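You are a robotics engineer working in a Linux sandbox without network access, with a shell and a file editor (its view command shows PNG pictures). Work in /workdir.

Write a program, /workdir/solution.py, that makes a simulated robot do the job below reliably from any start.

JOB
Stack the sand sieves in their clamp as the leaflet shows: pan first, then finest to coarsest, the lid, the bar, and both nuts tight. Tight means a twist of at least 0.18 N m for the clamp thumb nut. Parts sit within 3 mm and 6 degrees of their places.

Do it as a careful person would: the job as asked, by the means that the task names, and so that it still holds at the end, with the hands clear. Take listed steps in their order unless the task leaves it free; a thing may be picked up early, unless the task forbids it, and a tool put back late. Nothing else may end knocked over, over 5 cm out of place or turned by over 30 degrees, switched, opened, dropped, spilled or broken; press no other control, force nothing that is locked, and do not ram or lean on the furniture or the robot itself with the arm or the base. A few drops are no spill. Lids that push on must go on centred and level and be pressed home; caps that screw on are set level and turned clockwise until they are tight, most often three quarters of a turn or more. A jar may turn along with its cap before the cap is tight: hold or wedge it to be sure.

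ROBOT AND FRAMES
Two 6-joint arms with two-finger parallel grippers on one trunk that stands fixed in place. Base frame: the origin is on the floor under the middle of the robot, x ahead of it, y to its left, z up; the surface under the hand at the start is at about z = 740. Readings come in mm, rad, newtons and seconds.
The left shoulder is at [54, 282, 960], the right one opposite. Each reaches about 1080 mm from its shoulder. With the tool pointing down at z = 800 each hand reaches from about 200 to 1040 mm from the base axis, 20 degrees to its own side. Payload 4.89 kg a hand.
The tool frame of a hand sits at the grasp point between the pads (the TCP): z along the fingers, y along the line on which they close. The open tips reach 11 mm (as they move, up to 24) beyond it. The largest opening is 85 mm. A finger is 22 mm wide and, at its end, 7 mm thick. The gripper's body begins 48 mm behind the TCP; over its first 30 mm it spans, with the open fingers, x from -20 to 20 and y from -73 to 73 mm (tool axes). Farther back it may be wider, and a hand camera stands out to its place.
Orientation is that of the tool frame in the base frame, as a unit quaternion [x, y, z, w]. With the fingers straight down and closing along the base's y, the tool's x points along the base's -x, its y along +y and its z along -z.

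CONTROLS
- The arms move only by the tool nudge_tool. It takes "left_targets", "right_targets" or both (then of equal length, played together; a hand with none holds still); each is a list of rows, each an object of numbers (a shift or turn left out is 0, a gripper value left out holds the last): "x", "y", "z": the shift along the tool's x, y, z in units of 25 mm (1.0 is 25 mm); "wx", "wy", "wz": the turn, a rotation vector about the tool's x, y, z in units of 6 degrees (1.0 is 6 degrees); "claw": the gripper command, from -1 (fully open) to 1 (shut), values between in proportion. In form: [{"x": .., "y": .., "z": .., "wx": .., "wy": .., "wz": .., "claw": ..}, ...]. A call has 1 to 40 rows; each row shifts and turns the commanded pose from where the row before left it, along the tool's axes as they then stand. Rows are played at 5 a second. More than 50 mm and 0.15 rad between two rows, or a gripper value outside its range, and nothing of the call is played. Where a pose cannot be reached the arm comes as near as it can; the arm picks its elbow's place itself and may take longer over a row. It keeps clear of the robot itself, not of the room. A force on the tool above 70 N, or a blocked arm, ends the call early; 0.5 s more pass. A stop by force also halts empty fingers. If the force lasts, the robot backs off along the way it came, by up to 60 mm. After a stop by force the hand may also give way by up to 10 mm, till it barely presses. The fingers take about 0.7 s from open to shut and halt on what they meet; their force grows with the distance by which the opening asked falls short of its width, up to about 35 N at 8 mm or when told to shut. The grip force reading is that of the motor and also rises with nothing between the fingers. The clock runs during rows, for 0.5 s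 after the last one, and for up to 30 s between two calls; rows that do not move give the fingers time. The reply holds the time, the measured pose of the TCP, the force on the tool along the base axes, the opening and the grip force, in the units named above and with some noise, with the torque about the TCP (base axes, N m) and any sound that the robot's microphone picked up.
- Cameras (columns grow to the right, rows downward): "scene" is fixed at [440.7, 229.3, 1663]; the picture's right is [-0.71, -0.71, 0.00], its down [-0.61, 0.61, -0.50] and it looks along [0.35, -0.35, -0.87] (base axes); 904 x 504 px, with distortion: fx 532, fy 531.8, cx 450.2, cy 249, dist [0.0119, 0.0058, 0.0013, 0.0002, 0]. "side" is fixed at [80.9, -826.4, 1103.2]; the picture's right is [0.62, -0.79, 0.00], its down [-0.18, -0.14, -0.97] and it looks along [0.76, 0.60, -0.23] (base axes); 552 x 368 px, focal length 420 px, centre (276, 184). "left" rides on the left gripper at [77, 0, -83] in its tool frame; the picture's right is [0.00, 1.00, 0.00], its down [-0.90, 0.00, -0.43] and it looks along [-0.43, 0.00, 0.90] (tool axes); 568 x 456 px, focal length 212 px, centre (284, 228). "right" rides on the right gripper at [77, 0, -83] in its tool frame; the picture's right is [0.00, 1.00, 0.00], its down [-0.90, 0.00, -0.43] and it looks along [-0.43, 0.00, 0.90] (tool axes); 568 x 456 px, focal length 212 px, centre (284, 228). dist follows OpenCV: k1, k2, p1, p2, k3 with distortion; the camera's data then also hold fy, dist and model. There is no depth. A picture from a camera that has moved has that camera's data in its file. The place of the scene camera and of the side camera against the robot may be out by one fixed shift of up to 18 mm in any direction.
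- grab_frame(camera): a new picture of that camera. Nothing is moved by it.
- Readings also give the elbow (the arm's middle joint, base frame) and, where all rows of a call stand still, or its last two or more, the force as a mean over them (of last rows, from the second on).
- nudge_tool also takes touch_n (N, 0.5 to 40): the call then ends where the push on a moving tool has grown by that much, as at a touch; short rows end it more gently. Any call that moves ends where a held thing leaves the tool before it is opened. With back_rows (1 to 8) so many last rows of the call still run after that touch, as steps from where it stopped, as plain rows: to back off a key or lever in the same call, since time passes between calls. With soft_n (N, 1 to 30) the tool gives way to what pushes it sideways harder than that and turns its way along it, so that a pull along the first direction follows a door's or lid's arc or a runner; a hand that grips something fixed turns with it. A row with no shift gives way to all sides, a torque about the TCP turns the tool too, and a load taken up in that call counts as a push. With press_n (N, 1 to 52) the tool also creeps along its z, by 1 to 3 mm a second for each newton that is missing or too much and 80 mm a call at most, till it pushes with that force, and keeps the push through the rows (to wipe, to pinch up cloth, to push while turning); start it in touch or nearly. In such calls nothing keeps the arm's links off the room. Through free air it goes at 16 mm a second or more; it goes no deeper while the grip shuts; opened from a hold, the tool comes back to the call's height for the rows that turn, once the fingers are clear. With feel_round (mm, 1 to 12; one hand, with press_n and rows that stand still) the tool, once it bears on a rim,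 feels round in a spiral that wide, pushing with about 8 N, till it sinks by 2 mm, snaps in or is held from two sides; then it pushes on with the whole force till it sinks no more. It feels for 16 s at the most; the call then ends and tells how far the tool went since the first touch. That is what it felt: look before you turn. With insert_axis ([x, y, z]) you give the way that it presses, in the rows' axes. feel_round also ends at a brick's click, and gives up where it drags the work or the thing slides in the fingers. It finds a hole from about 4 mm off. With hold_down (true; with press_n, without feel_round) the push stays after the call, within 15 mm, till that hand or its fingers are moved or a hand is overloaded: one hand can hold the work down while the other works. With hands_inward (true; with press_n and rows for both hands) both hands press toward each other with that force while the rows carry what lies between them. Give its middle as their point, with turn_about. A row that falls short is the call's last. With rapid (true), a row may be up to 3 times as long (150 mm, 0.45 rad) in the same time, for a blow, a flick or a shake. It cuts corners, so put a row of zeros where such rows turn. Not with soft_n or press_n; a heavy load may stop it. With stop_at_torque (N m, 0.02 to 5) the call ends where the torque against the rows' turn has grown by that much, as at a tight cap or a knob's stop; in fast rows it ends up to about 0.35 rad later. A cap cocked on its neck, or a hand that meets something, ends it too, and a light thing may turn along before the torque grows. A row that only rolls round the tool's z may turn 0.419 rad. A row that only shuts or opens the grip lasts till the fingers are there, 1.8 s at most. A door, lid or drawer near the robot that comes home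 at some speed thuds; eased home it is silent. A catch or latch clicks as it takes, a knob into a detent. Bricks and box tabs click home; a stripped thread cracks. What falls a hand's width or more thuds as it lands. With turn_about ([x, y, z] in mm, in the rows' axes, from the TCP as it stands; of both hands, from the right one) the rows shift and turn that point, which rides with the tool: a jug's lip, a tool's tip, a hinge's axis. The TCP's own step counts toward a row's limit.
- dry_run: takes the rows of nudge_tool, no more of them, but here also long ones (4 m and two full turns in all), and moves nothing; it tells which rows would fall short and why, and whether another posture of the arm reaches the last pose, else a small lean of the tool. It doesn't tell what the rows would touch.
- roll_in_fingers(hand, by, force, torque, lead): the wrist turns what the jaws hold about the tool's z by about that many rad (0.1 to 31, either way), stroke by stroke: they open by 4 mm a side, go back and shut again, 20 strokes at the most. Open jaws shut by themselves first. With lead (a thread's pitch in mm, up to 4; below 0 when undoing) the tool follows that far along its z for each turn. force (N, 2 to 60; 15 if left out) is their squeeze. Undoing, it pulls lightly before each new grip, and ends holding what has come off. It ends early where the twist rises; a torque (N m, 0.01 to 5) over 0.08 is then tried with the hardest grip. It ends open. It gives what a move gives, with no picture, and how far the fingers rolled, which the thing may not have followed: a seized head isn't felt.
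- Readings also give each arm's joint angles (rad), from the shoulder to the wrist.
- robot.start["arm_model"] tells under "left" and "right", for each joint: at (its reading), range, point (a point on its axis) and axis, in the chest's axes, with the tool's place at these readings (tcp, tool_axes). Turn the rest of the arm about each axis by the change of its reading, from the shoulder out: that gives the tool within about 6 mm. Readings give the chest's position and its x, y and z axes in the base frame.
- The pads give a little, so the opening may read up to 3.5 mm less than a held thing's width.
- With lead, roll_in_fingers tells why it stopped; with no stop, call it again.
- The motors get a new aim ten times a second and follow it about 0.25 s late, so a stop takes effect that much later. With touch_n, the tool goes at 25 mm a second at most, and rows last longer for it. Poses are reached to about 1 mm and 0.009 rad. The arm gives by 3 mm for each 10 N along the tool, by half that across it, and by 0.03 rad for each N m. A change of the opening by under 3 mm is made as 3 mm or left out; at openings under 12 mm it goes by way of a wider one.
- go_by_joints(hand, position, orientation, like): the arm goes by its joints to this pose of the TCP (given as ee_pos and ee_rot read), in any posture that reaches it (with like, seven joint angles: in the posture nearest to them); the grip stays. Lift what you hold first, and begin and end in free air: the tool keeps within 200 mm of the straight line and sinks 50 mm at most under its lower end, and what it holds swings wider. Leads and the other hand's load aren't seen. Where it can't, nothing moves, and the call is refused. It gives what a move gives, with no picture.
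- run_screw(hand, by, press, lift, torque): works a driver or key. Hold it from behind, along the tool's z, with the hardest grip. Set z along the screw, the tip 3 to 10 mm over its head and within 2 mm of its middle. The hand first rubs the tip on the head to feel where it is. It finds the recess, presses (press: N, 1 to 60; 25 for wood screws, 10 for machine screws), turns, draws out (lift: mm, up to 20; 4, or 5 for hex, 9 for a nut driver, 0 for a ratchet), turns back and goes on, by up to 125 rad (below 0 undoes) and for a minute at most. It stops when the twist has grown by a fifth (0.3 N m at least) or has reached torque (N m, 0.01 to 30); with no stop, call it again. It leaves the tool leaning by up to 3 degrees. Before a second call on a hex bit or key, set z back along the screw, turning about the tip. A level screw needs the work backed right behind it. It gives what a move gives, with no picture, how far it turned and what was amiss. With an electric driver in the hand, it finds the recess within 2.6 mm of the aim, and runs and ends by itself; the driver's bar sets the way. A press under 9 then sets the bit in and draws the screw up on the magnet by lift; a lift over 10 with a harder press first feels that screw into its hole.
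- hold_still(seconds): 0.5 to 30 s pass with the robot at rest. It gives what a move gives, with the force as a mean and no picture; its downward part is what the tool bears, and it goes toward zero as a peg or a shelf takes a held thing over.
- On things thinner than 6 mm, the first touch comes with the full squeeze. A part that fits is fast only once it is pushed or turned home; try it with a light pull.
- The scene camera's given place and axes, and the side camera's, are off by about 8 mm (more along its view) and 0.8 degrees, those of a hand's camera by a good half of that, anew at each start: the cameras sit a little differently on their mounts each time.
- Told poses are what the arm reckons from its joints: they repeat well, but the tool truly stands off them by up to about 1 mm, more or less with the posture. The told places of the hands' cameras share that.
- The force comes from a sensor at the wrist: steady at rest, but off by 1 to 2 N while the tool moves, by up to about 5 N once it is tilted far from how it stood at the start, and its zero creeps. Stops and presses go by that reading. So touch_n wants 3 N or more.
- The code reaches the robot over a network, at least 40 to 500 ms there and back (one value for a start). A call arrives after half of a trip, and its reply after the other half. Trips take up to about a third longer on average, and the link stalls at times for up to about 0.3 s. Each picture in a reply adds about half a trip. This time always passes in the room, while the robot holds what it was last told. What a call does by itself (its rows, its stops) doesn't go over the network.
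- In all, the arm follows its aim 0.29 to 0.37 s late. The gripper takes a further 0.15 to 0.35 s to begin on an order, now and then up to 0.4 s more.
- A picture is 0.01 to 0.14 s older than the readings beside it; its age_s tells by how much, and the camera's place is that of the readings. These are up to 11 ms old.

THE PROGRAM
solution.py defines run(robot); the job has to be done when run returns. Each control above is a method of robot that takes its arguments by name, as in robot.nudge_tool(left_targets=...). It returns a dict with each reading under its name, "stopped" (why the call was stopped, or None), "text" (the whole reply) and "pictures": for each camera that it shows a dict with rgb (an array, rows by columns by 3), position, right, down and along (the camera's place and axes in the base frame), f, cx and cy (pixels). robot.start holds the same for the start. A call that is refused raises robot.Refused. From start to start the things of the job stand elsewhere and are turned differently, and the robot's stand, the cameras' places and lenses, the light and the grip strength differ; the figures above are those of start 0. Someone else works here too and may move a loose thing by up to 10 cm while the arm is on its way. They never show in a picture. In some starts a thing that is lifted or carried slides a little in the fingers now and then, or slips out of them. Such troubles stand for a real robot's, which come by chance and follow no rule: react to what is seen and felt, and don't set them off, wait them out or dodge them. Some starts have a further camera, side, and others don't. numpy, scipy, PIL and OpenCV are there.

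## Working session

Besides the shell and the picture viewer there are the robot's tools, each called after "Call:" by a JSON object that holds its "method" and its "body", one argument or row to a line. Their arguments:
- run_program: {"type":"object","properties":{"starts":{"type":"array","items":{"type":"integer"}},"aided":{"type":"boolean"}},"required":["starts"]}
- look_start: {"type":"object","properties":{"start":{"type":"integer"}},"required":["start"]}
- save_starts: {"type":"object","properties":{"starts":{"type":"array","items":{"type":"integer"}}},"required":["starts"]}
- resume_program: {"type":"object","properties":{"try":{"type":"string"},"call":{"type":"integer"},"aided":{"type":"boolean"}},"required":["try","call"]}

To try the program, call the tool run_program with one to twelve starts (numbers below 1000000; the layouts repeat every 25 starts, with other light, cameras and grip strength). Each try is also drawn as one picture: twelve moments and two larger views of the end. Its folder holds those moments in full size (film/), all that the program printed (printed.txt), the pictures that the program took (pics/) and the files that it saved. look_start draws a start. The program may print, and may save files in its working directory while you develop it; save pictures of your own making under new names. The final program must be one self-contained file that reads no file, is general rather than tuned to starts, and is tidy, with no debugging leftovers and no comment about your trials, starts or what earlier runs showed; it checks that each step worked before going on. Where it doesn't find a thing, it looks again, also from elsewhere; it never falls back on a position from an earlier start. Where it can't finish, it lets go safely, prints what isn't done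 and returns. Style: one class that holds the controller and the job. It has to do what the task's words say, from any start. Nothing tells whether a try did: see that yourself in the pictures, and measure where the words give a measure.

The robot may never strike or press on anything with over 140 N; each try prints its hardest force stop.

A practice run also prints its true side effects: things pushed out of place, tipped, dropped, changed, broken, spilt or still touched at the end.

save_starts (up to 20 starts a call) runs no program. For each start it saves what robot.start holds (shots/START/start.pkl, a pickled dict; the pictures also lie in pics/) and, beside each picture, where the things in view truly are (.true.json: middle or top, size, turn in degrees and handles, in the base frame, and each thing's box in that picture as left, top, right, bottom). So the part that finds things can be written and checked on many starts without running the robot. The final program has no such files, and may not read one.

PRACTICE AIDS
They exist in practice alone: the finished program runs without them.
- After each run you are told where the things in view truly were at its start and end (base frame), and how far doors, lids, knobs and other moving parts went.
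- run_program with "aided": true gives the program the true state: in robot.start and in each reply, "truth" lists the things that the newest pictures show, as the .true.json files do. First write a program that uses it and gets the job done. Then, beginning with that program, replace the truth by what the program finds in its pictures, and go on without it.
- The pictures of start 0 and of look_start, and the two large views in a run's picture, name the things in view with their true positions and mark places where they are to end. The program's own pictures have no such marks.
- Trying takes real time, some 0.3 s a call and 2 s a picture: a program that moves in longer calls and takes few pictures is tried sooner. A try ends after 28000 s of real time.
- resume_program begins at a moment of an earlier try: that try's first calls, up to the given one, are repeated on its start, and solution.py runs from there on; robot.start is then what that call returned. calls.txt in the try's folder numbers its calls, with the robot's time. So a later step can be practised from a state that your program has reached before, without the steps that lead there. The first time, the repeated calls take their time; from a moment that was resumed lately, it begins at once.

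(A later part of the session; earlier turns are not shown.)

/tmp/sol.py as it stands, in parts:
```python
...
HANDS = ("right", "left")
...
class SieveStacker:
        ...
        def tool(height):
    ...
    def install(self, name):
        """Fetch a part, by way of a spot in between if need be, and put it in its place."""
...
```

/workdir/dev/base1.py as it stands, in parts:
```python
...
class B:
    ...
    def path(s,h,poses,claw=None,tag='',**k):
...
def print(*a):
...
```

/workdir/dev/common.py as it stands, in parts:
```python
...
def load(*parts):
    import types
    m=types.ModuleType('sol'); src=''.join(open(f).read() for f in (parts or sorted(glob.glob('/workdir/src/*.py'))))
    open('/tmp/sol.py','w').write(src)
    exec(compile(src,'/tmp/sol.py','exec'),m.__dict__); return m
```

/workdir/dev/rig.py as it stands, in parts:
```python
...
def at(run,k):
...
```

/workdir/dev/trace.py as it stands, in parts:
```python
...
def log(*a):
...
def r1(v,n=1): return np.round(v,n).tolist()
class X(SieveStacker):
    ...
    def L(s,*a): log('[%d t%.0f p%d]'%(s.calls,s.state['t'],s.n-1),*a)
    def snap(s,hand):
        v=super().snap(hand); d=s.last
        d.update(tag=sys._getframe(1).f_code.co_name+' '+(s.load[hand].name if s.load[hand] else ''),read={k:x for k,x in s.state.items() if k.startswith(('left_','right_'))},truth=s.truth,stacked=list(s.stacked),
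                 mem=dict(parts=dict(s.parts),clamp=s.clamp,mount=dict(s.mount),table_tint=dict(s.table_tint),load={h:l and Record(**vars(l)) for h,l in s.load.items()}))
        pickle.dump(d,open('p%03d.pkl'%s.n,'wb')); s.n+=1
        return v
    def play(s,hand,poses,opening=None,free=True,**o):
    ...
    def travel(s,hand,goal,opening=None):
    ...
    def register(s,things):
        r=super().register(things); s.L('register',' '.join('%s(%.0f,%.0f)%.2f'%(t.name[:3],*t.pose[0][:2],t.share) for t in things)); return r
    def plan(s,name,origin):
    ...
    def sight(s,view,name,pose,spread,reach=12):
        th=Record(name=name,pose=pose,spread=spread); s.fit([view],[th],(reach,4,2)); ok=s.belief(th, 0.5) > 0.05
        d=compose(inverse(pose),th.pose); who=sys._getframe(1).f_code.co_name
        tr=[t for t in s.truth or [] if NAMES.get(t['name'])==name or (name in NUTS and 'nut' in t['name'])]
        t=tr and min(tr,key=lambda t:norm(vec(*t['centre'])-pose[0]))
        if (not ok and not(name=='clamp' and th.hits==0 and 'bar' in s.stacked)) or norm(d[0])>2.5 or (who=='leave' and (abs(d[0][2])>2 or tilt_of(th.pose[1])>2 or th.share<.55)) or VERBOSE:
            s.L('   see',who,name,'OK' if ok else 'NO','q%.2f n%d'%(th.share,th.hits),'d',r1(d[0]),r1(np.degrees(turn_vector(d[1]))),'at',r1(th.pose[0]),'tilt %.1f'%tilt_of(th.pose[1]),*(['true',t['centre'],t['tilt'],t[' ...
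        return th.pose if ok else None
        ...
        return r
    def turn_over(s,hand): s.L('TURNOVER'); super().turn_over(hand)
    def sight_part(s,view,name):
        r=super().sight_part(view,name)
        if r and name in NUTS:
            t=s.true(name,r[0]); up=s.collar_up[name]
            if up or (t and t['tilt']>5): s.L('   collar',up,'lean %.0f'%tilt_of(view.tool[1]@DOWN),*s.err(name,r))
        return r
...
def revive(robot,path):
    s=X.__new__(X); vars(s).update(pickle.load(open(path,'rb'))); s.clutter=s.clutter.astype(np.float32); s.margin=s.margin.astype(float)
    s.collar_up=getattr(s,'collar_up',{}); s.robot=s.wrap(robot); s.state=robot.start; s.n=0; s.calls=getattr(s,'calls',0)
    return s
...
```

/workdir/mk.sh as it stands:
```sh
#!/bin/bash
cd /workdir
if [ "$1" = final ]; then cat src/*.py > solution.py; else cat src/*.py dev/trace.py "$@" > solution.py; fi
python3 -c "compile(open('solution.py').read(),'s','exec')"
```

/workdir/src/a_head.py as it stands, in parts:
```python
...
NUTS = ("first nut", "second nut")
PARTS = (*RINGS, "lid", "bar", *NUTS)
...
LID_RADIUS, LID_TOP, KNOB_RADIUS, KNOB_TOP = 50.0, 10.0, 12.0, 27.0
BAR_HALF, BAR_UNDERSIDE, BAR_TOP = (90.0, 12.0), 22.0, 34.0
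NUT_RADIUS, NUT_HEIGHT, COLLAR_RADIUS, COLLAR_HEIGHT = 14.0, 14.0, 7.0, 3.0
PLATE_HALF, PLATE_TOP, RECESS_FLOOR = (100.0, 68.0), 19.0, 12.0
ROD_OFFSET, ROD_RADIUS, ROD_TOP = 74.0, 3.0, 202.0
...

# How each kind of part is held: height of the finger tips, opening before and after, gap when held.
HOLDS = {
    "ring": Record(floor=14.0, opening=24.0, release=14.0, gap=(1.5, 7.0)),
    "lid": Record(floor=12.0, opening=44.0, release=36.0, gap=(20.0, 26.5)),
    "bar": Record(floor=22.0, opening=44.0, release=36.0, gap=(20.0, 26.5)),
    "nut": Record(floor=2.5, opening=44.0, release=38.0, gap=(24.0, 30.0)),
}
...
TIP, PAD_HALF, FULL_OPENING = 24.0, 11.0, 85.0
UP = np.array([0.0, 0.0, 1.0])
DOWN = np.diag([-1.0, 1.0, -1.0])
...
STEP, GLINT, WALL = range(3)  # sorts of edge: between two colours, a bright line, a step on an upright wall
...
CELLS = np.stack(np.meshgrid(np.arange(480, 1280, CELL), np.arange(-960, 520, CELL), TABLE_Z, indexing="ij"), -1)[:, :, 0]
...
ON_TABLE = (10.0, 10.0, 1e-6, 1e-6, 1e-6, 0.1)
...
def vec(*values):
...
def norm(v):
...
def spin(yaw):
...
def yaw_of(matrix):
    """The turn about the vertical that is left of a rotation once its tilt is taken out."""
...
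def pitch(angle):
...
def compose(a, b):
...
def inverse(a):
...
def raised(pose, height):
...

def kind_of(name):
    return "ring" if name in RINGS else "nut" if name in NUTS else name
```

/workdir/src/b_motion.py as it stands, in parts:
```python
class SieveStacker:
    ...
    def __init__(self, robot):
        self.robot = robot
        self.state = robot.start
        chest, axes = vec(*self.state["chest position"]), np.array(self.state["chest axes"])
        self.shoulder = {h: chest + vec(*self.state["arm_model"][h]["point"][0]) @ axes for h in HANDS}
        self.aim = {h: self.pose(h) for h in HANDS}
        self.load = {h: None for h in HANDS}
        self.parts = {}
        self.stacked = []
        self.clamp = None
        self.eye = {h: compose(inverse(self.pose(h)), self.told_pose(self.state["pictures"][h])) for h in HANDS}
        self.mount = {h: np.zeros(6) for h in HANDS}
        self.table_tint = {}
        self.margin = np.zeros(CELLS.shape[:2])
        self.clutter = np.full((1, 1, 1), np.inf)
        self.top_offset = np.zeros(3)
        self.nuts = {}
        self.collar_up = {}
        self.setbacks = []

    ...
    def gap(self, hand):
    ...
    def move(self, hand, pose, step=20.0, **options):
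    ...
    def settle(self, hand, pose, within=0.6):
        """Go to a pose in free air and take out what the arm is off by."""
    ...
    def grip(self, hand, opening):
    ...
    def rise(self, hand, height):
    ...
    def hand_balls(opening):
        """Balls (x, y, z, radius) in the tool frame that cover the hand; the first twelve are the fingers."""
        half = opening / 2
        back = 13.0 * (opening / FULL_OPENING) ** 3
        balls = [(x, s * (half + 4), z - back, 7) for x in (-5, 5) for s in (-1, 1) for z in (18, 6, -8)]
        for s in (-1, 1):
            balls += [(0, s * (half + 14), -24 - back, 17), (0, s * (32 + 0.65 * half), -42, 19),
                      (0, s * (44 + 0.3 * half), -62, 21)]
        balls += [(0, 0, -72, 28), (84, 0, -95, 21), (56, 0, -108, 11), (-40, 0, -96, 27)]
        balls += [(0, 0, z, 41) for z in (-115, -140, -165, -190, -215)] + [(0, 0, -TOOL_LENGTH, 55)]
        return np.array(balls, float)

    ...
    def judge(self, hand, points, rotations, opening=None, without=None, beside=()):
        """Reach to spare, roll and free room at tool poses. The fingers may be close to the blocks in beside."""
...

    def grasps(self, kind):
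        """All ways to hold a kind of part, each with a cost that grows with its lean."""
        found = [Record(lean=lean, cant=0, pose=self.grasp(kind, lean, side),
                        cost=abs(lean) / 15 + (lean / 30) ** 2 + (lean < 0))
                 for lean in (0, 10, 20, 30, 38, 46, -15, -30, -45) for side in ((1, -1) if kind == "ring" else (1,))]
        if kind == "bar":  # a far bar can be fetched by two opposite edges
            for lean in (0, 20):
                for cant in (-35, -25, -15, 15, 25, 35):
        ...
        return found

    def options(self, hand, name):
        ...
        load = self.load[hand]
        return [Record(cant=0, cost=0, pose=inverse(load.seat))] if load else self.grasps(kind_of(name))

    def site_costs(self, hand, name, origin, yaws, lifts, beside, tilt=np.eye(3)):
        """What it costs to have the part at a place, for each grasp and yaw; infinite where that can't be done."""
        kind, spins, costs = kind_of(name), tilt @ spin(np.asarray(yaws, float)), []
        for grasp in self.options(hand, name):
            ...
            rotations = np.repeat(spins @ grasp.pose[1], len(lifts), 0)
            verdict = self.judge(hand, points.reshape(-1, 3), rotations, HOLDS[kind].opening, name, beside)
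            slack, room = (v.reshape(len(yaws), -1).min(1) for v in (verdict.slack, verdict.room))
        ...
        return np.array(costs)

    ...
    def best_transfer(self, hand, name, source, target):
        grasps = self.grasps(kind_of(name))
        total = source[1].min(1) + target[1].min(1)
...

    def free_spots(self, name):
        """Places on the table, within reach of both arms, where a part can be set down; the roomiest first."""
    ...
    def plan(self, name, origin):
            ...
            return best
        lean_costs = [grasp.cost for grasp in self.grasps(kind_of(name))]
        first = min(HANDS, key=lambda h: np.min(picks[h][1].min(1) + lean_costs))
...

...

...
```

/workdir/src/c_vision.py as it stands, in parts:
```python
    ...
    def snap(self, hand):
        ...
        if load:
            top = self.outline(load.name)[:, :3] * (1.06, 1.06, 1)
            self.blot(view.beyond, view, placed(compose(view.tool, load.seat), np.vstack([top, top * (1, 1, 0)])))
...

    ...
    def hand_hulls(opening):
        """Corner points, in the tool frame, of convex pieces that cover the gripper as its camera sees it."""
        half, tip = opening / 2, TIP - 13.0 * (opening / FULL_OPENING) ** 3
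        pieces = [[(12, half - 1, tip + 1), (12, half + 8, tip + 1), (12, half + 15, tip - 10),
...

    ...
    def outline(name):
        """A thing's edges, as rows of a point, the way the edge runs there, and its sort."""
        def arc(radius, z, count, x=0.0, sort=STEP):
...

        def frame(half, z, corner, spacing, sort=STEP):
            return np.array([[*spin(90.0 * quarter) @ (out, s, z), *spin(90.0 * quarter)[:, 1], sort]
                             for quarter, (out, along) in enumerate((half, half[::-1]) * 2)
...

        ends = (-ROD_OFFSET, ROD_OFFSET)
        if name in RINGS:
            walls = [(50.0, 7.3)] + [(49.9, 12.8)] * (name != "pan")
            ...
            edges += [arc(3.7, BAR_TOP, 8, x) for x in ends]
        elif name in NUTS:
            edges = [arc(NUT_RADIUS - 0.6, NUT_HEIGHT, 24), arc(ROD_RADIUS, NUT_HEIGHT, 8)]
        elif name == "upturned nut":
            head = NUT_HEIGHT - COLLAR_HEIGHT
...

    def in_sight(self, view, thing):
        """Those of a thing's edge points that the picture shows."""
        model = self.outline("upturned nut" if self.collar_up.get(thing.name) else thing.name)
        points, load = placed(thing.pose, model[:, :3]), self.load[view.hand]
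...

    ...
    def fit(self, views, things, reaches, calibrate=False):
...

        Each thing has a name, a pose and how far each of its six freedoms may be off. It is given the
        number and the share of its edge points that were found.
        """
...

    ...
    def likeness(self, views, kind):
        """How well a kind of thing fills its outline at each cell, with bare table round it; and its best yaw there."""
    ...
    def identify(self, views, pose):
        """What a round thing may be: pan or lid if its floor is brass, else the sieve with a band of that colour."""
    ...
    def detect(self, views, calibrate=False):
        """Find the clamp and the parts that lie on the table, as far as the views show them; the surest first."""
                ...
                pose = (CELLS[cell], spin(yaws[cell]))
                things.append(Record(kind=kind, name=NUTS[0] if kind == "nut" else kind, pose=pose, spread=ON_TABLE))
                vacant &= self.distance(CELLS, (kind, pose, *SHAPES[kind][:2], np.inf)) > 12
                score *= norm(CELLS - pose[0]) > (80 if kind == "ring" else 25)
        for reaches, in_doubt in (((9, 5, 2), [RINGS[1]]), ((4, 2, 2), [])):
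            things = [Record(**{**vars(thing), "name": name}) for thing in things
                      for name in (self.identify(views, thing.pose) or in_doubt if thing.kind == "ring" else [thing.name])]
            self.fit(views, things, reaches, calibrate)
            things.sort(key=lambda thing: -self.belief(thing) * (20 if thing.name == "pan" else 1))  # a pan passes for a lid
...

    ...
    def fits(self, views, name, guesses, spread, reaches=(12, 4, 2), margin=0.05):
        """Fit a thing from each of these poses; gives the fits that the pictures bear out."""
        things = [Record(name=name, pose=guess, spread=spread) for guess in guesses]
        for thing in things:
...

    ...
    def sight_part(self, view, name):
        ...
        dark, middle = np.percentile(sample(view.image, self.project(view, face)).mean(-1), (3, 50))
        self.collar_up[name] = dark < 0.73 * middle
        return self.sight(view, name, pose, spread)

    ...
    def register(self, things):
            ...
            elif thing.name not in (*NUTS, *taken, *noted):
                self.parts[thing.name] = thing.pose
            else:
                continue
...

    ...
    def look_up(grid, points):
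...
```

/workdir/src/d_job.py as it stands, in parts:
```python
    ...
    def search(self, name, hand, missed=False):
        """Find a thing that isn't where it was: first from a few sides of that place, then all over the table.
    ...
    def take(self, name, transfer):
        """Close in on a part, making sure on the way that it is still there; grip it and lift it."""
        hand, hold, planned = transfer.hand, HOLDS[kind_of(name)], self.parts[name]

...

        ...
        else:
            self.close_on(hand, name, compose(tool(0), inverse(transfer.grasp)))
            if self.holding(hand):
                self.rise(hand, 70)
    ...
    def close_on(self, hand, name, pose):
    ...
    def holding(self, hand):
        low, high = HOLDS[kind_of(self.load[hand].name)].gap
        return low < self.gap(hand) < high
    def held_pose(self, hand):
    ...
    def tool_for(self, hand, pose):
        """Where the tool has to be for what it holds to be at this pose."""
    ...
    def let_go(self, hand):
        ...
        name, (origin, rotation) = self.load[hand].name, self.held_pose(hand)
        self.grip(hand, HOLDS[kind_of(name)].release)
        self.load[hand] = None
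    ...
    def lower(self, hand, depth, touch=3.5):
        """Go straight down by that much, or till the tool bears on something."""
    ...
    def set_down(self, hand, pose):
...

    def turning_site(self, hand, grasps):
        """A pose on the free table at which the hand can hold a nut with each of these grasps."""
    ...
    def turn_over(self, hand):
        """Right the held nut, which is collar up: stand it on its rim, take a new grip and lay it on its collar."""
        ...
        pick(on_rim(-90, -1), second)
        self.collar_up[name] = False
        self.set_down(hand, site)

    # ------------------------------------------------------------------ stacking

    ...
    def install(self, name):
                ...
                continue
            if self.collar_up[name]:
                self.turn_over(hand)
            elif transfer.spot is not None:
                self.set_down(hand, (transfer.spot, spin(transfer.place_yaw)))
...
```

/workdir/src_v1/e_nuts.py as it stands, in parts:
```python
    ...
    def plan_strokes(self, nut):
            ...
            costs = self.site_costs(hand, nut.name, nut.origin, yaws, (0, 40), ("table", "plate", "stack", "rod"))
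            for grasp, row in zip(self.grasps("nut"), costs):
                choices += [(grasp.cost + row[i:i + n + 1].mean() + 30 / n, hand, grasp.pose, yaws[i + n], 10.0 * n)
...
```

View /workdir/pics/m.png

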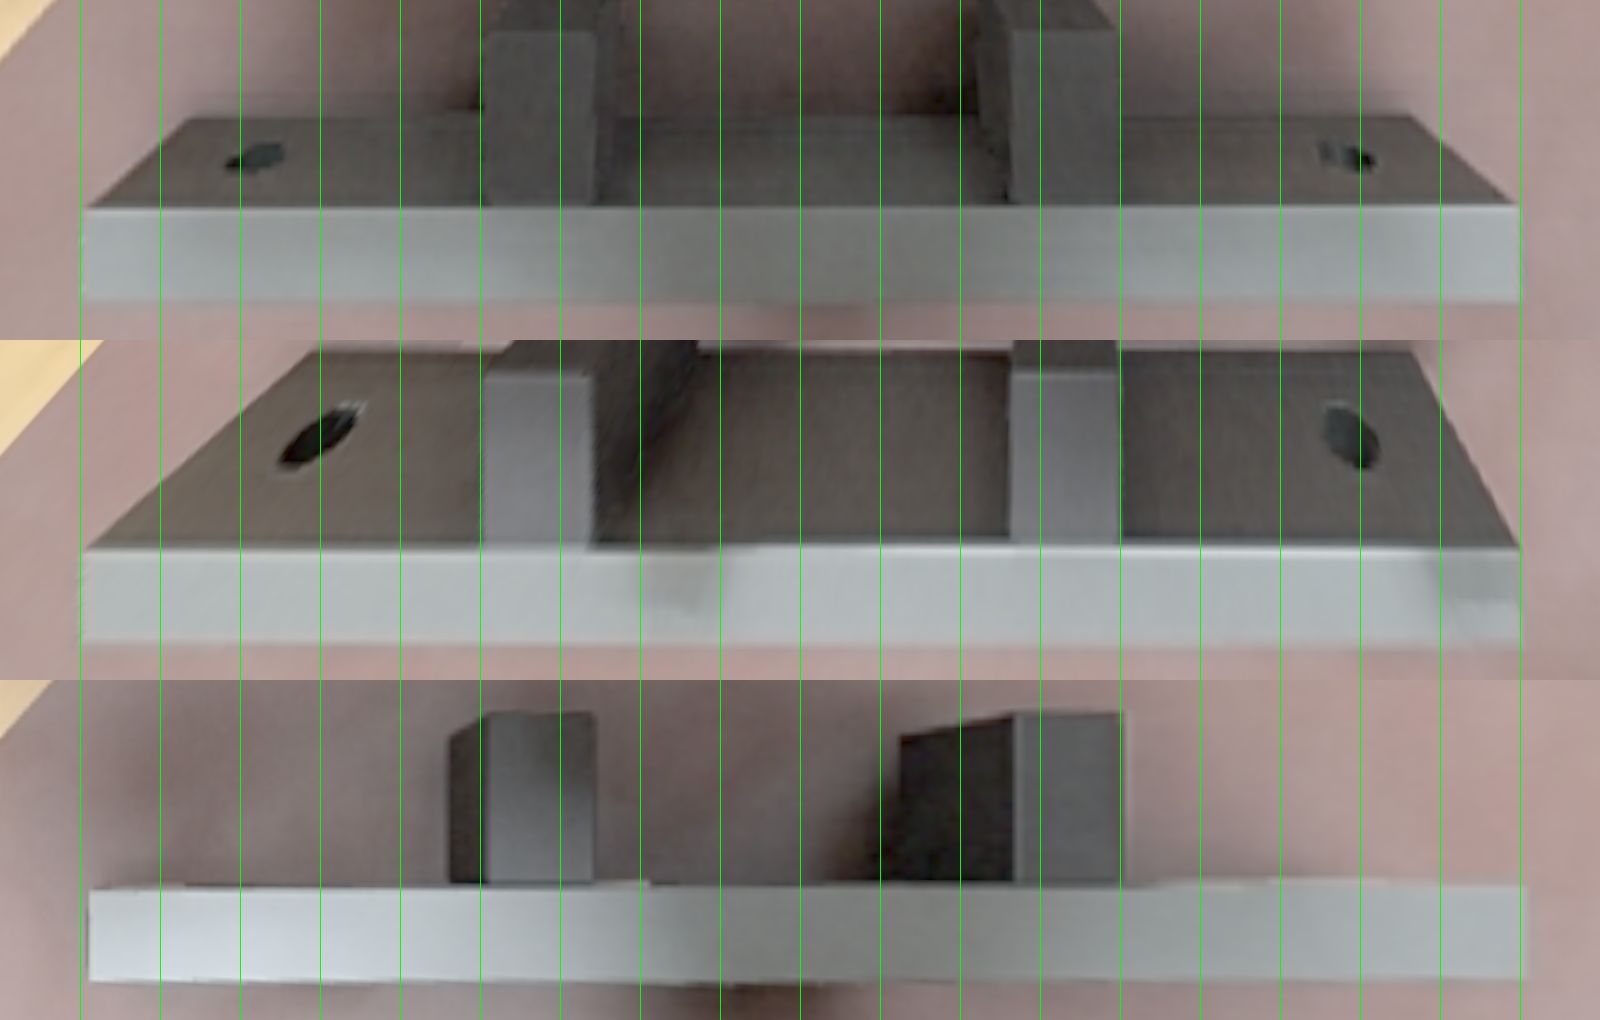

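```bash
cd /workdir && rm -rf src_v2 && cp -r src src_v2 && python3 - <<'E'
import re
def sub(f,*pairs):
    s=open(f).read()
    for a,b in pairs:
        assert s.count(a)==1,(f,a,s.count(a))
        s=s.replace(a,b)
    open(f,'w').write(s)
sub('src/a_head.py',
('''BAR_HALF, BAR_UNDERSIDE, BAR_TOP = (90.0, 12.0), 22.0, 34.0
''','''BAR_HALF, BAR_UNDERSIDE, BAR_TOP, FOOT_OFFSET, FOOT_HALF = (90.0, 12.0), 22.0, 34.0, 33.0, 7.0
'''),
('''
# How each kind of part is held:''','''
# Ways in which a fallen part may lie. On its side, the bar's frame is under the beam, with the feet along -y.
BAR_ON_SIDE, BAR_ON_BACK, NUT_UPTURNED = "bar on its side", "bar on its back", "upturned nut"

# How each kind of part is held:'''),
('''    "nut": Record(floor''','''    BAR_ON_SIDE: Record(floor=12.0, opening=34.0, release=24.0, gap=(8.0, 14.5)),
    BAR_ON_BACK: Record(floor=2.5, opening=44.0, release=36.0, gap=(20.0, 26.5)),
    "nut": Record(floor'''),
('''"nut" if name in NUTS else name''','''"nut" if name in (*NUTS, NUT_UPTURNED) else name'''),
('''        self.collar_up = {}
''','''        self.shape = {name: name for name in ("clamp", *PARTS)}  # a part that has toppled shows another shape
'''))
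sub('src/b_motion.py',
('''    def grasps(self, kind):
        """All ways to hold a kind of part, each with a cost that grows with its lean."""
''','''    def hold_of(self, name):
        return HOLDS[kind_of(self.shape[name])]

    def grasps(self, name):
        """All ways to hold a part, each with a cost that grows with its lean."""
        kind = kind_of(self.shape[name])
'''),
('''if load else self.grasps(kind_of(name))''','''if load else self.grasps(name)'''),
('''        kind, spins, costs = kind_of(name), tilt @ spin(np.asarray(yaws, float)), []''','''        spins, costs = tilt @ spin(np.asarray(yaws, float)), []'''),
('''rotations, HOLDS[kind].opening, name, beside)''','''rotations, self.hold_of(name).opening, name, beside)'''),
('''        grasps = self.grasps(kind_of(name))''','''        grasps = self.grasps(name)'''),
('''for grasp in self.grasps(kind_of(name))]''','''for grasp in self.grasps(name)]'''))
sub('src/e_nuts.py',('self.grasps("nut")','self.grasps(nut.name)'))
sub('src/c_vision.py',
('self.outline(load.name)','self.outline(self.shape[load.name])'),
('''        def frame(half, z, corner, spacing, sort=STEP):
            return np.array([[*spin(90.0 * quarter) @ (out, s, z), *spin''','''        def frame(half, z, corner, spacing, sort=STEP, x=0.0, y=0.0):
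            return np.array([[*spin(90.0 * quarter) @ (out, s, z) + (x, y, 0), *spin'''),
('''        ends = (-ROD_OFFSET, ROD_OFFSET)
''','''        ends, feet = (-ROD_OFFSET, ROD_OFFSET), (-FOOT_OFFSET, FOOT_OFFSET)
'''),
('''        elif name in NUTS:
            edges''','''        elif name == BAR_ON_SIDE:
            edges = [frame((BAR_HALF[0], (BAR_TOP - BAR_UNDERSIDE) / 2), 2 * BAR_HALF[1], 3, 5)]
            edges += [frame((FOOT_HALF, BAR_UNDERSIDE / 2), 2 * BAR_HALF[1], 2, 3, x=x, y=-BAR_TOP / 2) for x in feet]
        elif name == BAR_ON_BACK:
            edges = [frame(BAR_HALF, BAR_TOP - BAR_UNDERSIDE, 3, 5)]
            edges += [arc(3.7, BAR_TOP - BAR_UNDERSIDE, 8, x) for x in ends]
            edges += [frame((FOOT_HALF, BAR_HALF[1]), BAR_TOP, 2, 3, x=x) for x in feet]
        elif name in NUTS:
            edges'''),
('''elif name == "upturned nut":''','''elif name == NUT_UPTURNED:'''),
('''self.outline("upturned nut" if self.collar_up.get(thing.name) else thing.name)''','''self.outline(thing.shape)'''),
('''Each thing has a name, a pose and how far each of its six freedoms may be off. It is given the
        number and''','''Each thing has a name, a shape, a pose and how far each of its six freedoms may be off. It is
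        given the number and'''),
('''                things.append(Record(kind=kind, name=NUTS[0] if kind == "nut" else kind, pose=pose, spread=ON_TABLE))
''','''                name = NUTS[0] if kind == "nut" else kind
                lies = [(name, 0)] + [(BAR_ON_BACK, 0), (BAR_ON_SIDE, 0), (BAR_ON_SIDE, 180)] * (kind == "bar")
                things += [Record(kind=kind, name=name, shape=shape, pose=(pose[0], pose[1] @ spin(yaw)), spread=ON_TABLE)
                           for shape, yaw in lies]
'''),
('''            things = [Record(**{**vars(thing), "name": name}) for thing in things
                      for name in (self.identify(views, thing.pose) or in_doubt if thing.kind == "ring" else [thing.name])]
''','''            rings = [Record(**{**vars(thing), "name": name, "shape": name}) for thing in things if thing.kind == "ring"
                     for name in self.identify(views, thing.pose) or in_doubt]
            things = [thing for thing in things if thing.kind != "ring"] + rings
'''),
('''Record(name=name, pose=guess, spread=spread)''','''Record(name=name, shape=self.shape[name], pose=guess, spread=spread)'''),
('''        self.collar_up[name] = False
''','''        if name in NUTS:
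            self.shape[name] = name
'''),
('''self.collar_up[name] = dark < 0.73 * middle''','''self.shape[name] = NUT_UPTURNED if dark < 0.73 * middle else name'''),
('''                self.parts[thing.name] = thing.pose
''','''                self.parts[thing.name], self.shape[thing.name] = thing.pose, thing.shape
'''))
s=open('src/d_job.py').read()
a=s.index('    def turning_site'); b=s.index('    # ------------------------------------------------------------------ stacking')
s=s[:a]+'''    # ------------------------------------------------------------------ righting what has toppled

    def turning_site(self, hand, grasps, opening):
        """A pose on the free table from which the hand can reach each of these grasps; a bar lies along its y."""
        name, here = self.load[hand].name, self.held_pose(hand)[0]
        sites = [(spot, spin(yaw)) for spot, along, _ in self.free_spots(name)[::3]
                 for yaw in ((along - 90,) if name == "bar" else range(-90, 91, 30))]
        tools = [raised(compose(site, grasp), height) for site in sites for grasp in grasps for height in (0, 70)]
        verdict = self.judge(hand, *map(np.array, zip(*tools)), opening, beside=("table",))
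        ease = np.min([verdict.slack - 10, 3 * verdict.room - 12, 140 - verdict.roll], 0).reshape(len(sites), -1).min(1)
        if ease.max() < 0:
            raise RuntimeError(f"found no room to turn the {name} over")
        spots = np.array([spot for spot, _ in sites])
        inland = self.look_up(self.margin, spots).clip(0, 100)
        return sites[np.argmax(ease.clip(None, 30) + 0.1 * inland - 0.02 * norm(spots - here))]

    def lay_out(self, hand, grasps, opening):
        """Set the held part down where it can be turned over with these grasps; gives the site as it then lies."""
        name = self.load[hand].name
        lie = (np.zeros(3), spin(90.0 * (name == "bar")))
        look = raised(self.grasp(kind_of(name), 0), 30)
        site = self.turning_site(hand, (*grasps, look, compose(lie, inverse(self.load[hand].seat))), opening)
        if not self.set_down(hand, compose(site, lie)) or self.travel(hand, compose(site, look), opening):
            return None
        pose = self.sight_part(self.snap(hand), name)
        if pose is None or norm(pose[0] - site[0]) > 15 or self.shape[name] == name:
            return None
        return compose(pose, inverse(lie)) if name == "bar" else (pose[0], site[1])

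    def right_nut(self, hand):
        """Right the held nut, which is collar up: stand it on its rim, take a new grip and lay it on its collar."""
        name = self.load[hand].name
        first, second = self.grasp("nut", 43), self.grasp("nut", -47)
        site = self.lay_out(hand, (first, second), HOLDS["nut"].opening)
        if site is None:
            return

        def on_rim(tip, height):
            return compose(site, ((NUT_RADIUS + height) * UP - pitch(tip) @ UP * NUT_HEIGHT / 2, pitch(tip)))

        def pick(pose, grasp):
            self.settle(hand, raised(compose(pose, grasp), 10))
            self.move(hand, compose(pose, grasp), 2, touch_n=5)
            self.close_on(hand, name, pose)
            self.rise(hand, 25)

        self.move(hand, raised(compose(site, first), 30))
        pick(site, first)
        self.move(hand, self.tool_for(hand, on_rim(90, 20)))
        self.settle(hand, self.tool_for(hand, on_rim(90, 6)))
        self.lower(hand, 9)
        self.grip(hand, 2 * NUT_RADIUS + 5)
        self.rise(hand, 8)
        pick(on_rim(-90, -1), second)
        self.shape[name] = name
        self.set_down(hand, site)

    def right_bar(self, hand):
        """Set the toppled bar down, take it by both feet and roll it over its far edge till it tips on by itself."""
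        shape = self.shape["bar"]
        tips, edge = {BAR_ON_BACK: (vec(-3, 0, 25), vec(12, 0, 0)), BAR_ON_SIDE: (vec(25, 0, 22.5), vec(28, 0, 0))}[shape]
        span, rotation = 2 * (FOOT_OFFSET + FOOT_HALF), pitch(-43) @ DOWN

        def grasp(roll, back=0.0):
            pose = (tips - rotation[:, 2] * (tip_reach(span) + back), rotation)
            return compose((edge - pitch(roll) @ edge, pitch(roll)), pose)

        site = self.lay_out(hand, (grasp(0), grasp(0, 40), grasp(77), grasp(77, 40)), FULL_OPENING)
        if site is None or self.shape["bar"] != shape:
            return
        self.move(hand, compose(site, grasp(0, 40)))
        self.settle(hand, compose(site, grasp(0, 25)))
        blocked = self.move(hand, compose(site, grasp(0)), 2, touch_n=5)
        roll = 0
        if not blocked:
            self.grip(hand, 0)
            roll = 77 if abs(self.gap(hand) - span) < 4 else 0
            self.play(hand, [raised(compose(site, grasp(angle)), 1.5) for angle in np.linspace(0, roll, 20)], free=False)
            self.grip(hand, FULL_OPENING)
        self.move(hand, compose(site, grasp(roll, 40)), 4)
        self.rise(hand, 50)
        self.search("bar", hand)

'''+s[b:]
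open('src/d_job.py','w').write(s)
sub('src/d_job.py',
('transfer.hand, HOLDS[kind_of(name)], self.parts[name]','transfer.hand, self.hold_of(name), self.parts[name]'),
('HOLDS[kind_of(self.load[hand].name)].gap','self.hold_of(self.load[hand].name).gap'),
('HOLDS[kind_of(name)].release','self.hold_of(name).release'),
('''            if self.collar_up[name]:
                self.turn_over(hand)
''','''            if self.shape[name] == NUT_UPTURNED:
                self.right_nut(hand)
            elif self.shape[name] != name:
                self.right_bar(hand)
'''))
sub('src/a_head.py',('''def kind_of(name):''','''def tip_reach(opening):
    """How far the finger tips stand out beyond the TCP."""
    return TIP - 13.0 * (opening / FULL_OPENING) ** 3


def kind_of(name):'''))
sub('src/b_motion.py',('''        half = opening / 2
        back = 13.0 * (opening / FULL_OPENING) ** 3
''','''        half, back = opening / 2, TIP - tip_reach(opening)
'''))
sub('src/c_vision.py',('TIP - 13.0 * (opening / FULL_OPENING) ** 3','tip_reach(opening)'))
sub('dev/trace.py',
("th=Record(name=name,pose=pose,spread=spread)","th=Record(name=name,shape=s.shape[name],pose=pose,spread=spread)"),
("    def turn_over(s,hand): s.L('TURNOVER'); super().turn_over(hand)\n","""    def right_nut(s,hand): s.L('TURNOVER'); super().right_nut(hand)
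    def right_bar(s,hand): s.L('RIGHTBAR',s.shape['bar']); super().right_bar(hand)
    def lay_out(s,hand,*a):
        r=super().lay_out(hand,*a); s.L('   site',r and (r1(r[0],0),round(yaw_of(r[1])))); return r
"""),
("up=s.collar_up[name]","up=s.shape[name]!=name"),
("s.collar_up=getattr(s,'collar_up',{})","s.shape=getattr(s,'shape',{n:n for n in ('clamp',*PARTS)})"),
("(t.name[:3],*t.pose","(t.name[:3]+t.shape[10:]*(t.name=='bar'),*t.pose"),
("mem=dict(parts=","mem=dict(shape=dict(s.shape),parts="))
E
cd dev; cat det2.py | head -40; cat > t3.py <<'E'
from inh import *
S,v=at('034_start204',59)
vs=[snap(S,pickle.load(open('../runs/034_start204/p%03d.pkl'%k,'rb'))) for k in (57,58,59)]
sc,yw=S.likeness(vs,'bar'); c=np.unravel_index(np.argmax(sc),sc.shape); print(sc.max(),CELLS[c],yw[c])
f=S.fit
def g(v,th,*a):
    r=f(v,th,*a); print([(t.shape,t.pose[0][:2].round(),round(t.share,2)) for t in th if t.name=='bar']); return r
S.fit=g
for t in S.detect(vs): print(t.shape,t.pose[0],yaw_of(t.pose[1]),t.share)
E
python3 t3.py
```

```text
from rig import *
import os,collections,itertools
good=collections.defaultdict(list); bad=collections.defaultdict(list)
for run in sorted(os.listdir('../runs')):
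    if run[:3] not in sys.argv[1:]: continue
    ds=pics(run)
    groups=[list(g) for k,g in itertools.groupby(ds,lambda d:d['tag'].startswith('look_from')) if k]
    S=new()
    for gi,g in enumerate(groups):
        if gi==0: g=g[:12]
        else: vars(S).update(g[0]['mem']); S.stacked=g[0]['stacked']; g=g[:2]
        vs=[snap(S,d) for d in g]
        if gi==0: learn(S,vs)
        T=things(g); allth=[]
        S.fit=lambda v,t,*a:(allth.clear(),allth.extend(t),SieveStacker.fit(S,v,t,*a))
        th=S.detect(vs,gi==0)
        for t in allth:
            ok=any(norm(t.pose[0]-tpose(x)[0])<6 and nm(n)==t.name for n,x in T.items())
            (good if ok else bad)[t.name,gi>0].append(round(float(t.share),2))
            if not ok and any(t is u for u in th): print('FALSE',run,gi,t.name,t.pose[0],round(t.share,2))
        if gi==0:
            for n,x in T.items():
                if not any(norm(t.pose[0]-tpose(x)[0])<6 and nm(n)==t.name for t in th):
                    p=tpose(x)[0]; print('MISS',run,n,S.identify(vs,p),S.likeness(vs,'ring')[0][norm(CELLS-p)<15].max())
            S.register(th); S.map_table(vs)
for k in sorted(set(good)|set(bad)): print(k,'good',sorted(good[k])[:4],'bad',sorted(bad[k])[-4:])
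0.67043567 [ 692. -308.  740.] 135.0Traceback (most recent call last):
  File "<stdin>", line 8, in <module>
  File "<stdin>", line 5, in sub
AssertionError: ('src/a_head.py', '        self.collar_up = {}\n', 0)
Traceback (most recent call last):
  File "/workdir/dev/t3.py", line 9, in <module>
    for t in S.detect(vs): print(t.shape,t.pose[0],yaw_of(t.pose[1]),t.share)
             ~~~~~~~~^^^^
  File "/tmp/sol.py", line 720, in detect
    self.fit(views, things, reaches, calibrate)
    ~~~~~~~~^^^^^^^^^^^^^^^^^^^^^^^^^^^^^^^^^^^
  File "/workdir/dev/t3.py", line 7, in g
    r=f(v,th,*a); print([(t.shape,t.pose[0][:2].round(),round(t.share,2)) for t in th if t.name=='bar']); return r
                          ^^^^^^^
AttributeError: 'types.SimpleNamespace' object has no attribute 'shape'. Did you mean: 'share'?
```

```bash
ls -t /tmp/bash_jobs.$UID/ | head -3; d=$(ls -td /tmp/bash_jobs.$UID/* | sed -n 2p); ls -la $d
```

```text
5f24ea4e8379
total 140
drwxr-xr-x 11 agent agent  4096 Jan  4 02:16 .
drwxr-xr-x 22 root  root   4096 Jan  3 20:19 ..
drwxr-xr-x  2 agent agent  4096 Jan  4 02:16 dev
-rwxr-xr-x  1 agent agent   191 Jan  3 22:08 lg.sh
-rwxr-xr-x  1 agent agent   192 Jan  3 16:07 mk.sh
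drwxr-xr-x  2 agent agent  4096 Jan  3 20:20 pics
-rwxr-xr-x  1 agent agent   254 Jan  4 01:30 rd.sh
-rwxr-xr-x  1 agent agent   485 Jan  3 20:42 res.sh
drwxr-xr-x 88 agent agent  4096 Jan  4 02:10 runs
-rwxr-xr-x  1 agent agent   223 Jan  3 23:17 rv.sh
drwxr-xr-x 44 agent agent  4096 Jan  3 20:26 shots
-rw-r--r--  1 agent agent 77659 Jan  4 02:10 solution.py
drwxr-xr-x  2 agent agent  4096 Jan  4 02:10 src
drwxr-xr-x  2 agent agent  4096 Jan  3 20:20 src_v0
drwxr-xr-x  2 agent agent  4096 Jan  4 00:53 src_v1
drwxr-xr-x  2 agent agent  4096 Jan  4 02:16 src_v2
drwxr-xr-x  3 agent agent  4096 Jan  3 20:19 start0
```

```bash
cd /workdir && cat > dev/ed.py <<'E'
import glob
def sub(*pairs,files=None):
    files=files or sorted(glob.glob('/workdir/src/*.py'))
    for a,b in pairs:
        hit=[f for f in files for _ in range(open(f).read().count(a))]
        if len(hit)!=1: print('FAILED',len(hit),repr(a[:90])); continue
        s=open(hit[0]).read(); open(hit[0],'w').write(s.replace(a,b))
def between(f,a,b,new):
    f='/workdir/src/'+f; s=open(f).read(); open(f,'w').write(s[:s.index(a)]+new+s[s.index(b):])
E
cat > /tmp/e1.py <<'E'
import sys; sys.path.insert(0,'/workdir/dev')
from ed import *
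sub(
('''BAR_HALF, BAR_UNDERSIDE, BAR_TOP = (90.0, 12.0), 22.0, 34.0
''','''BAR_HALF, BAR_UNDERSIDE, BAR_TOP, FOOT_OFFSET, FOOT_HALF = (90.0, 12.0), 22.0, 34.0, 33.0, 7.0
'''),
('''
# How each kind of part is held:''','''
# Ways in which a fallen part may lie. On its side, the bar's frame is under the beam, with the feet along -y.
BAR_ON_SIDE, BAR_ON_BACK, NUT_UPTURNED = "bar on its side", "bar on its back", "upturned nut"

# How each kind of part is held:'''),
('''    "nut": Record(floor''','''    BAR_ON_SIDE: Record(floor=12.0, opening=34.0, release=24.0, gap=(8.0, 14.5)),
    BAR_ON_BACK: Record(floor=2.5, opening=44.0, release=36.0, gap=(20.0, 26.5)),
    "nut": Record(floor'''),
('''"nut" if name in NUTS else name''','''"nut" if name in (*NUTS, NUT_UPTURNED) else name'''),
('''        self.collar_up = {}
''','''        self.shape = {name: name for name in ("clamp", *PARTS)}  # a part that has toppled shows another shape
'''),
('''    def grasps(self, kind):
        """All ways to hold a kind of part, each with a cost that grows with its lean."""
''','''    def hold_of(self, name):
        return HOLDS[kind_of(self.shape[name])]

    def grasps(self, name):
        """All ways to hold a part, each with a cost that grows with its lean."""
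        kind = kind_of(self.shape[name])
'''),
('''if load else self.grasps(kind_of(name))''','''if load else self.grasps(name)'''),
('''        kind, spins, costs = kind_of(name), tilt @ spin(np.asarray(yaws, float)), []''','''        spins, costs = tilt @ spin(np.asarray(yaws, float)), []'''),
('''rotations, HOLDS[kind].opening, name, beside)''','''rotations, self.hold_of(name).opening, name, beside)'''),
('''        grasps = self.grasps(kind_of(name))''','''        grasps = self.grasps(name)'''),
('''for grasp in self.grasps(kind_of(name))]''','''for grasp in self.grasps(name)]'''),
('self.grasps("nut")','self.grasps(nut.name)'),
('self.outline(load.name)','self.outline(self.shape[load.name])'),
('''        def frame(half, z, corner, spacing, sort=STEP):
            return np.array([[*spin(90.0 * quarter) @ (out, s, z), *spin''','''        def frame(half, z, corner, spacing, sort=STEP, x=0.0, y=0.0):
            return np.array([[*spin(90.0 * quarter) @ (out, s, z) + (x, y, 0), *spin'''),
('''        ends = (-ROD_OFFSET, ROD_OFFSET)
''','''        ends, feet = (-ROD_OFFSET, ROD_OFFSET), (-FOOT_OFFSET, FOOT_OFFSET)
'''),
('''        elif name in NUTS:
            edges''','''        elif name == BAR_ON_SIDE:
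            edges = [frame((BAR_HALF[0], (BAR_TOP - BAR_UNDERSIDE) / 2), 2 * BAR_HALF[1], 3, 5)]
            edges += [frame((FOOT_HALF, BAR_UNDERSIDE / 2), 2 * BAR_HALF[1], 2, 3, x=x, y=-BAR_TOP / 2) for x in feet]
        elif name == BAR_ON_BACK:
            edges = [frame(BAR_HALF, BAR_TOP - BAR_UNDERSIDE, 3, 5)]
            edges += [arc(3.7, BAR_TOP - BAR_UNDERSIDE, 8, x) for x in ends]
            edges += [frame((FOOT_HALF, BAR_HALF[1]), BAR_TOP, 2, 3, x=x) for x in feet]
        elif name in NUTS:
            edges'''),
('''elif name == "upturned nut":''','''elif name == NUT_UPTURNED:'''),
('''self.outline("upturned nut" if self.collar_up.get(thing.name) else thing.name)''','''self.outline(thing.shape)'''),
('''Each thing has a name, a pose and how far each of its six freedoms may be off. It is given the
        number and''','''Each thing has a name, a shape, a pose and how far each of its six freedoms may be off. It is
        given the number and'''),
('''                things.append(Record(kind=kind, name=NUTS[0] if kind == "nut" else kind, pose=pose, spread=ON_TABLE))
''','''                name = NUTS[0] if kind == "nut" else kind
                lies = [(name, 0)] + [(BAR_ON_BACK, 0), (BAR_ON_SIDE, 0), (BAR_ON_SIDE, 180)] * (kind == "bar")
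                things += [Record(kind=kind, name=name, shape=shape, pose=(pose[0], pose[1] @ spin(yaw)), spread=ON_TABLE)
                           for shape, yaw in lies]
'''),
('''            things = [Record(**{**vars(thing), "name": name}) for thing in things
                      for name in (self.identify(views, thing.pose) or in_doubt if thing.kind == "ring" else [thing.name])]
''','''            rings = [Record(**{**vars(thing), "name": name, "shape": name}) for thing in things if thing.kind == "ring"
                     for name in self.identify(views, thing.pose) or in_doubt]
            things = [thing for thing in things if thing.kind != "ring"] + rings
'''),
('''Record(name=name, pose=guess, spread=spread)''','''Record(name=name, shape=self.shape[name], pose=guess, spread=spread)'''),
('''        self.collar_up[name] = False
        pose =''','''        if name in NUTS:
            self.shape[name] = name
        pose ='''),
('''self.collar_up[name] = dark < 0.73 * middle''','''self.shape[name] = NUT_UPTURNED if dark < 0.73 * middle else name'''),
('''                self.parts[thing.name] = thing.pose
''','''                self.parts[thing.name], self.shape[thing.name] = thing.pose, thing.shape
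'''))
between('d_job.py','    def turning_site','    # ------------------------------------------------------------------ stacking','''    # ------------------------------------------------------------------ righting what has toppled

    def turning_site(self, hand, grasps, opening):
        """A pose on the free table from which the hand can reach each of these grasps; a bar lies along its y."""
        name, here = self.load[hand].name, self.held_pose(hand)[0]
        sites = [(spot, spin(yaw)) for spot, along, _ in self.free_spots(name)[::3]
                 for yaw in ((along - 90,) if name == "bar" else range(-90, 91, 30))]
        tools = [raised(compose(site, grasp), height) for site in sites for grasp in grasps for height in (0, 70)]
        verdict = self.judge(hand, *map(np.array, zip(*tools)), opening, beside=("table",))
        ease = np.min([verdict.slack - 10, 3 * verdict.room - 12, 140 - verdict.roll], 0).reshape(len(sites), -1).min(1)
        if ease.max() < 0:
            raise RuntimeError(f"found no room to turn the {name} over")
        spots = np.array([spot for spot, _ in sites])
        inland = self.look_up(self.margin, spots).clip(0, 100)
        return sites[np.argmax(ease.clip(None, 30) + 0.1 * inland - 0.02 * norm(spots - here))]

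    def lay_out(self, hand, grasps, opening):
        """Set the held part down where it can be turned over with these grasps; gives the site as it then lies."""
        name = self.load[hand].name
        lie = (np.zeros(3), spin(90.0 * (name == "bar")))
        look = raised(self.grasp(kind_of(name), 0), 30)
        site = self.turning_site(hand, (*grasps, look, compose(lie, inverse(self.load[hand].seat))), opening)
        if not self.set_down(hand, compose(site, lie)) or self.travel(hand, compose(site, look), opening):
            return None
        pose = self.sight_part(self.snap(hand), name)
        if pose is None or norm(pose[0] - site[0]) > 15 or self.shape[name] == name:
            return None
        return compose(pose, inverse(lie)) if name == "bar" else (pose[0], site[1])

    def right_nut(self, hand):
        """Right the held nut, which is collar up: stand it on its rim, take a new grip and lay it on its collar."""
        name = self.load[hand].name
        first, second = self.grasp("nut", 43), self.grasp("nut", -47)
        site = self.lay_out(hand, (first, second), HOLDS["nut"].opening)
        if site is None:
            return

        def on_rim(tip, height):
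            return compose(site, ((NUT_RADIUS + height) * UP - pitch(tip) @ UP * NUT_HEIGHT / 2, pitch(tip)))

        def pick(pose, grasp):
            self.settle(hand, raised(compose(pose, grasp), 10))
            self.move(hand, compose(pose, grasp), 2, touch_n=5)
            self.close_on(hand, name, pose)
            self.rise(hand, 25)

        self.move(hand, raised(compose(site, first), 30))
        pick(site, first)
        self.move(hand, self.tool_for(hand, on_rim(90, 20)))
        self.settle(hand, self.tool_for(hand, on_rim(90, 6)))
        self.lower(hand, 9)
        self.grip(hand, 2 * NUT_RADIUS + 5)
        self.rise(hand, 8)
        pick(on_rim(-90, -1), second)
        self.shape[name] = name
        self.set_down(hand, site)

    def right_bar(self, hand):
        """Set the toppled bar down, take it by both feet and roll it over its far edge till it tips on by itself."""
        shape = self.shape["bar"]
        tips, edge = {BAR_ON_BACK: (vec(-3, 0, 25), vec(12, 0, 0)), BAR_ON_SIDE: (vec(25, 0, 22.5), vec(28, 0, 0))}[shape]
        span, rotation = 2 * (FOOT_OFFSET + FOOT_HALF), pitch(-43) @ DOWN

        def grasp(roll, back=0.0):
            pose = (tips - rotation[:, 2] * (tip_reach(span) + back), rotation)
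            return compose((edge - pitch(roll) @ edge, pitch(roll)), pose)

        site = self.lay_out(hand, (grasp(0), grasp(0, 40), grasp(77), grasp(77, 40)), FULL_OPENING)
        if site is None or self.shape["bar"] != shape:
            return
        self.move(hand, compose(site, grasp(0, 40)))
        self.settle(hand, compose(site, grasp(0, 25)))
        roll = 0
        if not self.move(hand, compose(site, grasp(0)), 2, touch_n=5):
            self.grip(hand, 0)
            roll = 77 if abs(self.gap(hand) - span) < 4 else 0
            self.play(hand, [raised(compose(site, grasp(angle)), 1.5) for angle in np.linspace(0, roll, 20)], free=False)
            self.grip(hand, FULL_OPENING)
        self.move(hand, compose(site, grasp(roll, 40)), 4)
        self.rise(hand, 50)
        self.search("bar", hand)

''')
sub(
('transfer.hand, HOLDS[kind_of(name)], self.parts[name]','transfer.hand, self.hold_of(name), self.parts[name]'),
('HOLDS[kind_of(self.load[hand].name)].gap','self.hold_of(self.load[hand].name).gap'),
('HOLDS[kind_of(name)].release','self.hold_of(name).release'),
('''            if self.collar_up[name]:
                self.turn_over(hand)
''','''            if self.shape[name] == NUT_UPTURNED:
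                self.right_nut(hand)
            elif self.shape[name] != name:
                self.right_bar(hand)
'''),
('''        half = opening / 2
        back = 13.0 * (opening / FULL_OPENING) ** 3
''','''        half, back = opening / 2, TIP - tip_reach(opening)
'''),
('TIP - 13.0 * (opening / FULL_OPENING) ** 3','tip_reach(opening)'),
('''def kind_of(name):''','''def tip_reach(opening):
    """How far the finger tips stand out beyond the TCP."""
    return TIP - 13.0 * (opening / FULL_OPENING) ** 3


def kind_of(name):'''))
sub(
("th=Record(name=name,pose=pose,spread=spread)","th=Record(name=name,shape=s.shape[name],pose=pose,spread=spread)"),
("    def turn_over(s,hand): s.L('TURNOVER'); super().turn_over(hand)\n","""    def right_nut(s,hand): s.L('TURNOVER'); super().right_nut(hand)
    def right_bar(s,hand): s.L('RIGHTBAR',s.shape['bar']); super().right_bar(hand)
    def lay_out(s,hand,*a):
        r=super().lay_out(hand,*a); s.L('   site',r and (r1(r[0],0),round(yaw_of(r[1])))); return r
"""),
("up=s.collar_up[name]","up=s.shape[name]!=name"),
("s.collar_up=getattr(s,'collar_up',{})","s.shape=getattr(s,'shape',{n:n for n in ('clamp',*PARTS)})"),
("(t.name[:3],*t.pose","(t.name[:3]+t.shape[10:]*(t.name=='bar'),*t.pose"),
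("mem=dict(parts=","mem=dict(shape=dict(s.shape),parts="),files=['/workdir/dev/trace.py'])
E
python3 /tmp/e1.py; cd dev; python3 t3.py
```

```text
0.67043567 [ 692. -308.  740.] 135.0
[('bar', array([ 693., -304.]), np.float64(0.22)), ('bar on its back', array([ 694., -303.]), np.float64(0.19)), ('bar on its side', array([ 695., -304.]), np.float64(0.66)), ('bar on its side', array([ 695., -304.]), np.float64(0.96)), ('bar', array([ 788., -352.]), np.float64(0.14)), ('bar on its back', array([ 785., -353.]), np.float64(0.17)), ('bar on its side', array([ 785., -359.]), np.float64(0.22)), ('bar on its side', array([ 790., -355.]), np.float64(0.17))]
[('bar on its side', array([ 695., -304.]), np.float64(0.96)), ('bar on its side', array([ 785., -360.]), np.float64(0.21))]
first nut [ 963.   -585.74  740.  ] 3.1331634247230527e-13 0.9532432755018879
bar on its side [ 695.18 -303.72  740.  ] -42.14775002776858 0.959168152113427
clamp [ 883.61 -267.43  740.  ] 101.45348021795031 0.9145968615379594
```

```bash
cd /workdir && cat > /tmp/e2.py <<'E'
import sys; sys.path.insert(0,'/workdir/dev')
from ed import *
sub(('''            self.close_on(hand, name, compose(tool(0), inverse(transfer.grasp)))
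''','''            self.close_on(hand, name, pose if self.shape[name] == BAR_ON_SIDE else compose(tool(0), inverse(transfer.grasp)))
'''))
E
python3 /tmp/e2.py; cat dev/fall.py; cat dev/x6.py; cat > dev/x8.py <<'E'

def run(robot):
    s=revive(robot,'/workdir/runs/034_start204/state_196.pkl'); s.aim={k:s.pose(k) for k in HANDS}; s.calls=208
    try:
        s.search('bar','right'); s.install('bar')
    except Exception: log(traceback.format_exc())
E
./mk.sh dev/x8.py
```

```text
from inh import *
for run,ks,name in (('029_start150',(15,16,17),'pan'),('029_start151',(15,16,17),'pan'),('029_start152',(19,20,21),'pan'),('029_start153',(56,57,58),'yellow'),('029_start153',(40,41),'green'),('029_start154',(15,16),'pan'),('029_start155',(15,16),'pan'),('029_start155',(27,28,29),'blue')):
    S,v=at(run,ks[0]); vs=[snap(S,pickle.load(open(f'../runs/{run}/p{k:03d}.pkl','rb'))) for k in ks]
    o,R=S.parts[name]; t=truth(v.d,name,o); t0=time.time(); last=[]
    S.belief=lambda th,*a:(last.append(th),SieveStacker.belief(th,*a))[1]
    p=S.sight_fallen(vs,name,100); x=last[-1]
    print(run,name,t['tilt'],'%.1fs'%(time.time()-t0),p is not None,'%.2f'%x.share,placed(x.pose,vec(0,0,17))-t['centre'],round(tilt_of(x.pose[1])))

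class D(X):
    WHO=PARTS
    def play(s,hand,poses,opening=None,free=True,**o):
        l=s.load[hand]; s.dropped=getattr(s,'dropped',[])
        if l and l.name in s.WHO and l.name not in s.dropped and len(poses)>5 and sys._getframe(3).f_code.co_name=='bring':
            s.dropped.append(l.name); rng=np.random.default_rng(int(abs(s.aim[hand][0][0])*1000)); k=int(rng.integers(1,len(poses)))
            super().play(hand,poses[:k]); h=s.held_pose(hand)[0]
            super().play(hand,(poses[k:]+poses[-1:]*4)[:4],HOLDS[kind_of(l.name)].release); s.rest(2); s.dump('d')
            s.L('DROP',l.name,k,len(poses),r1(h,0)); s.lost=l.name; return 'left'
        return super().play(hand,poses,opening,free,**o)
    def snap(s,hand):
        v=super().snap(hand); n=getattr(s,'lost',None)
        tr=[t for t in s.truth or [] if NAMES.get(t['name'])==n or (n in NUTS and 'nut' in t['name'])] if n else []
        if tr: s.L('   LIES',n,[(t['centre'],t['tilt']) for t in tr],'clamp',r1(s.clamp[0][:2],0)); s.lost=None
        return v
    def run_down(s,nut): pass
    def tighten(s): pass
def run(robot):
    s=D(robot)
    try: s.work()
    except Exception: log(traceback.format_exc()); raise
    s.L('END',len(s.stacked))
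```

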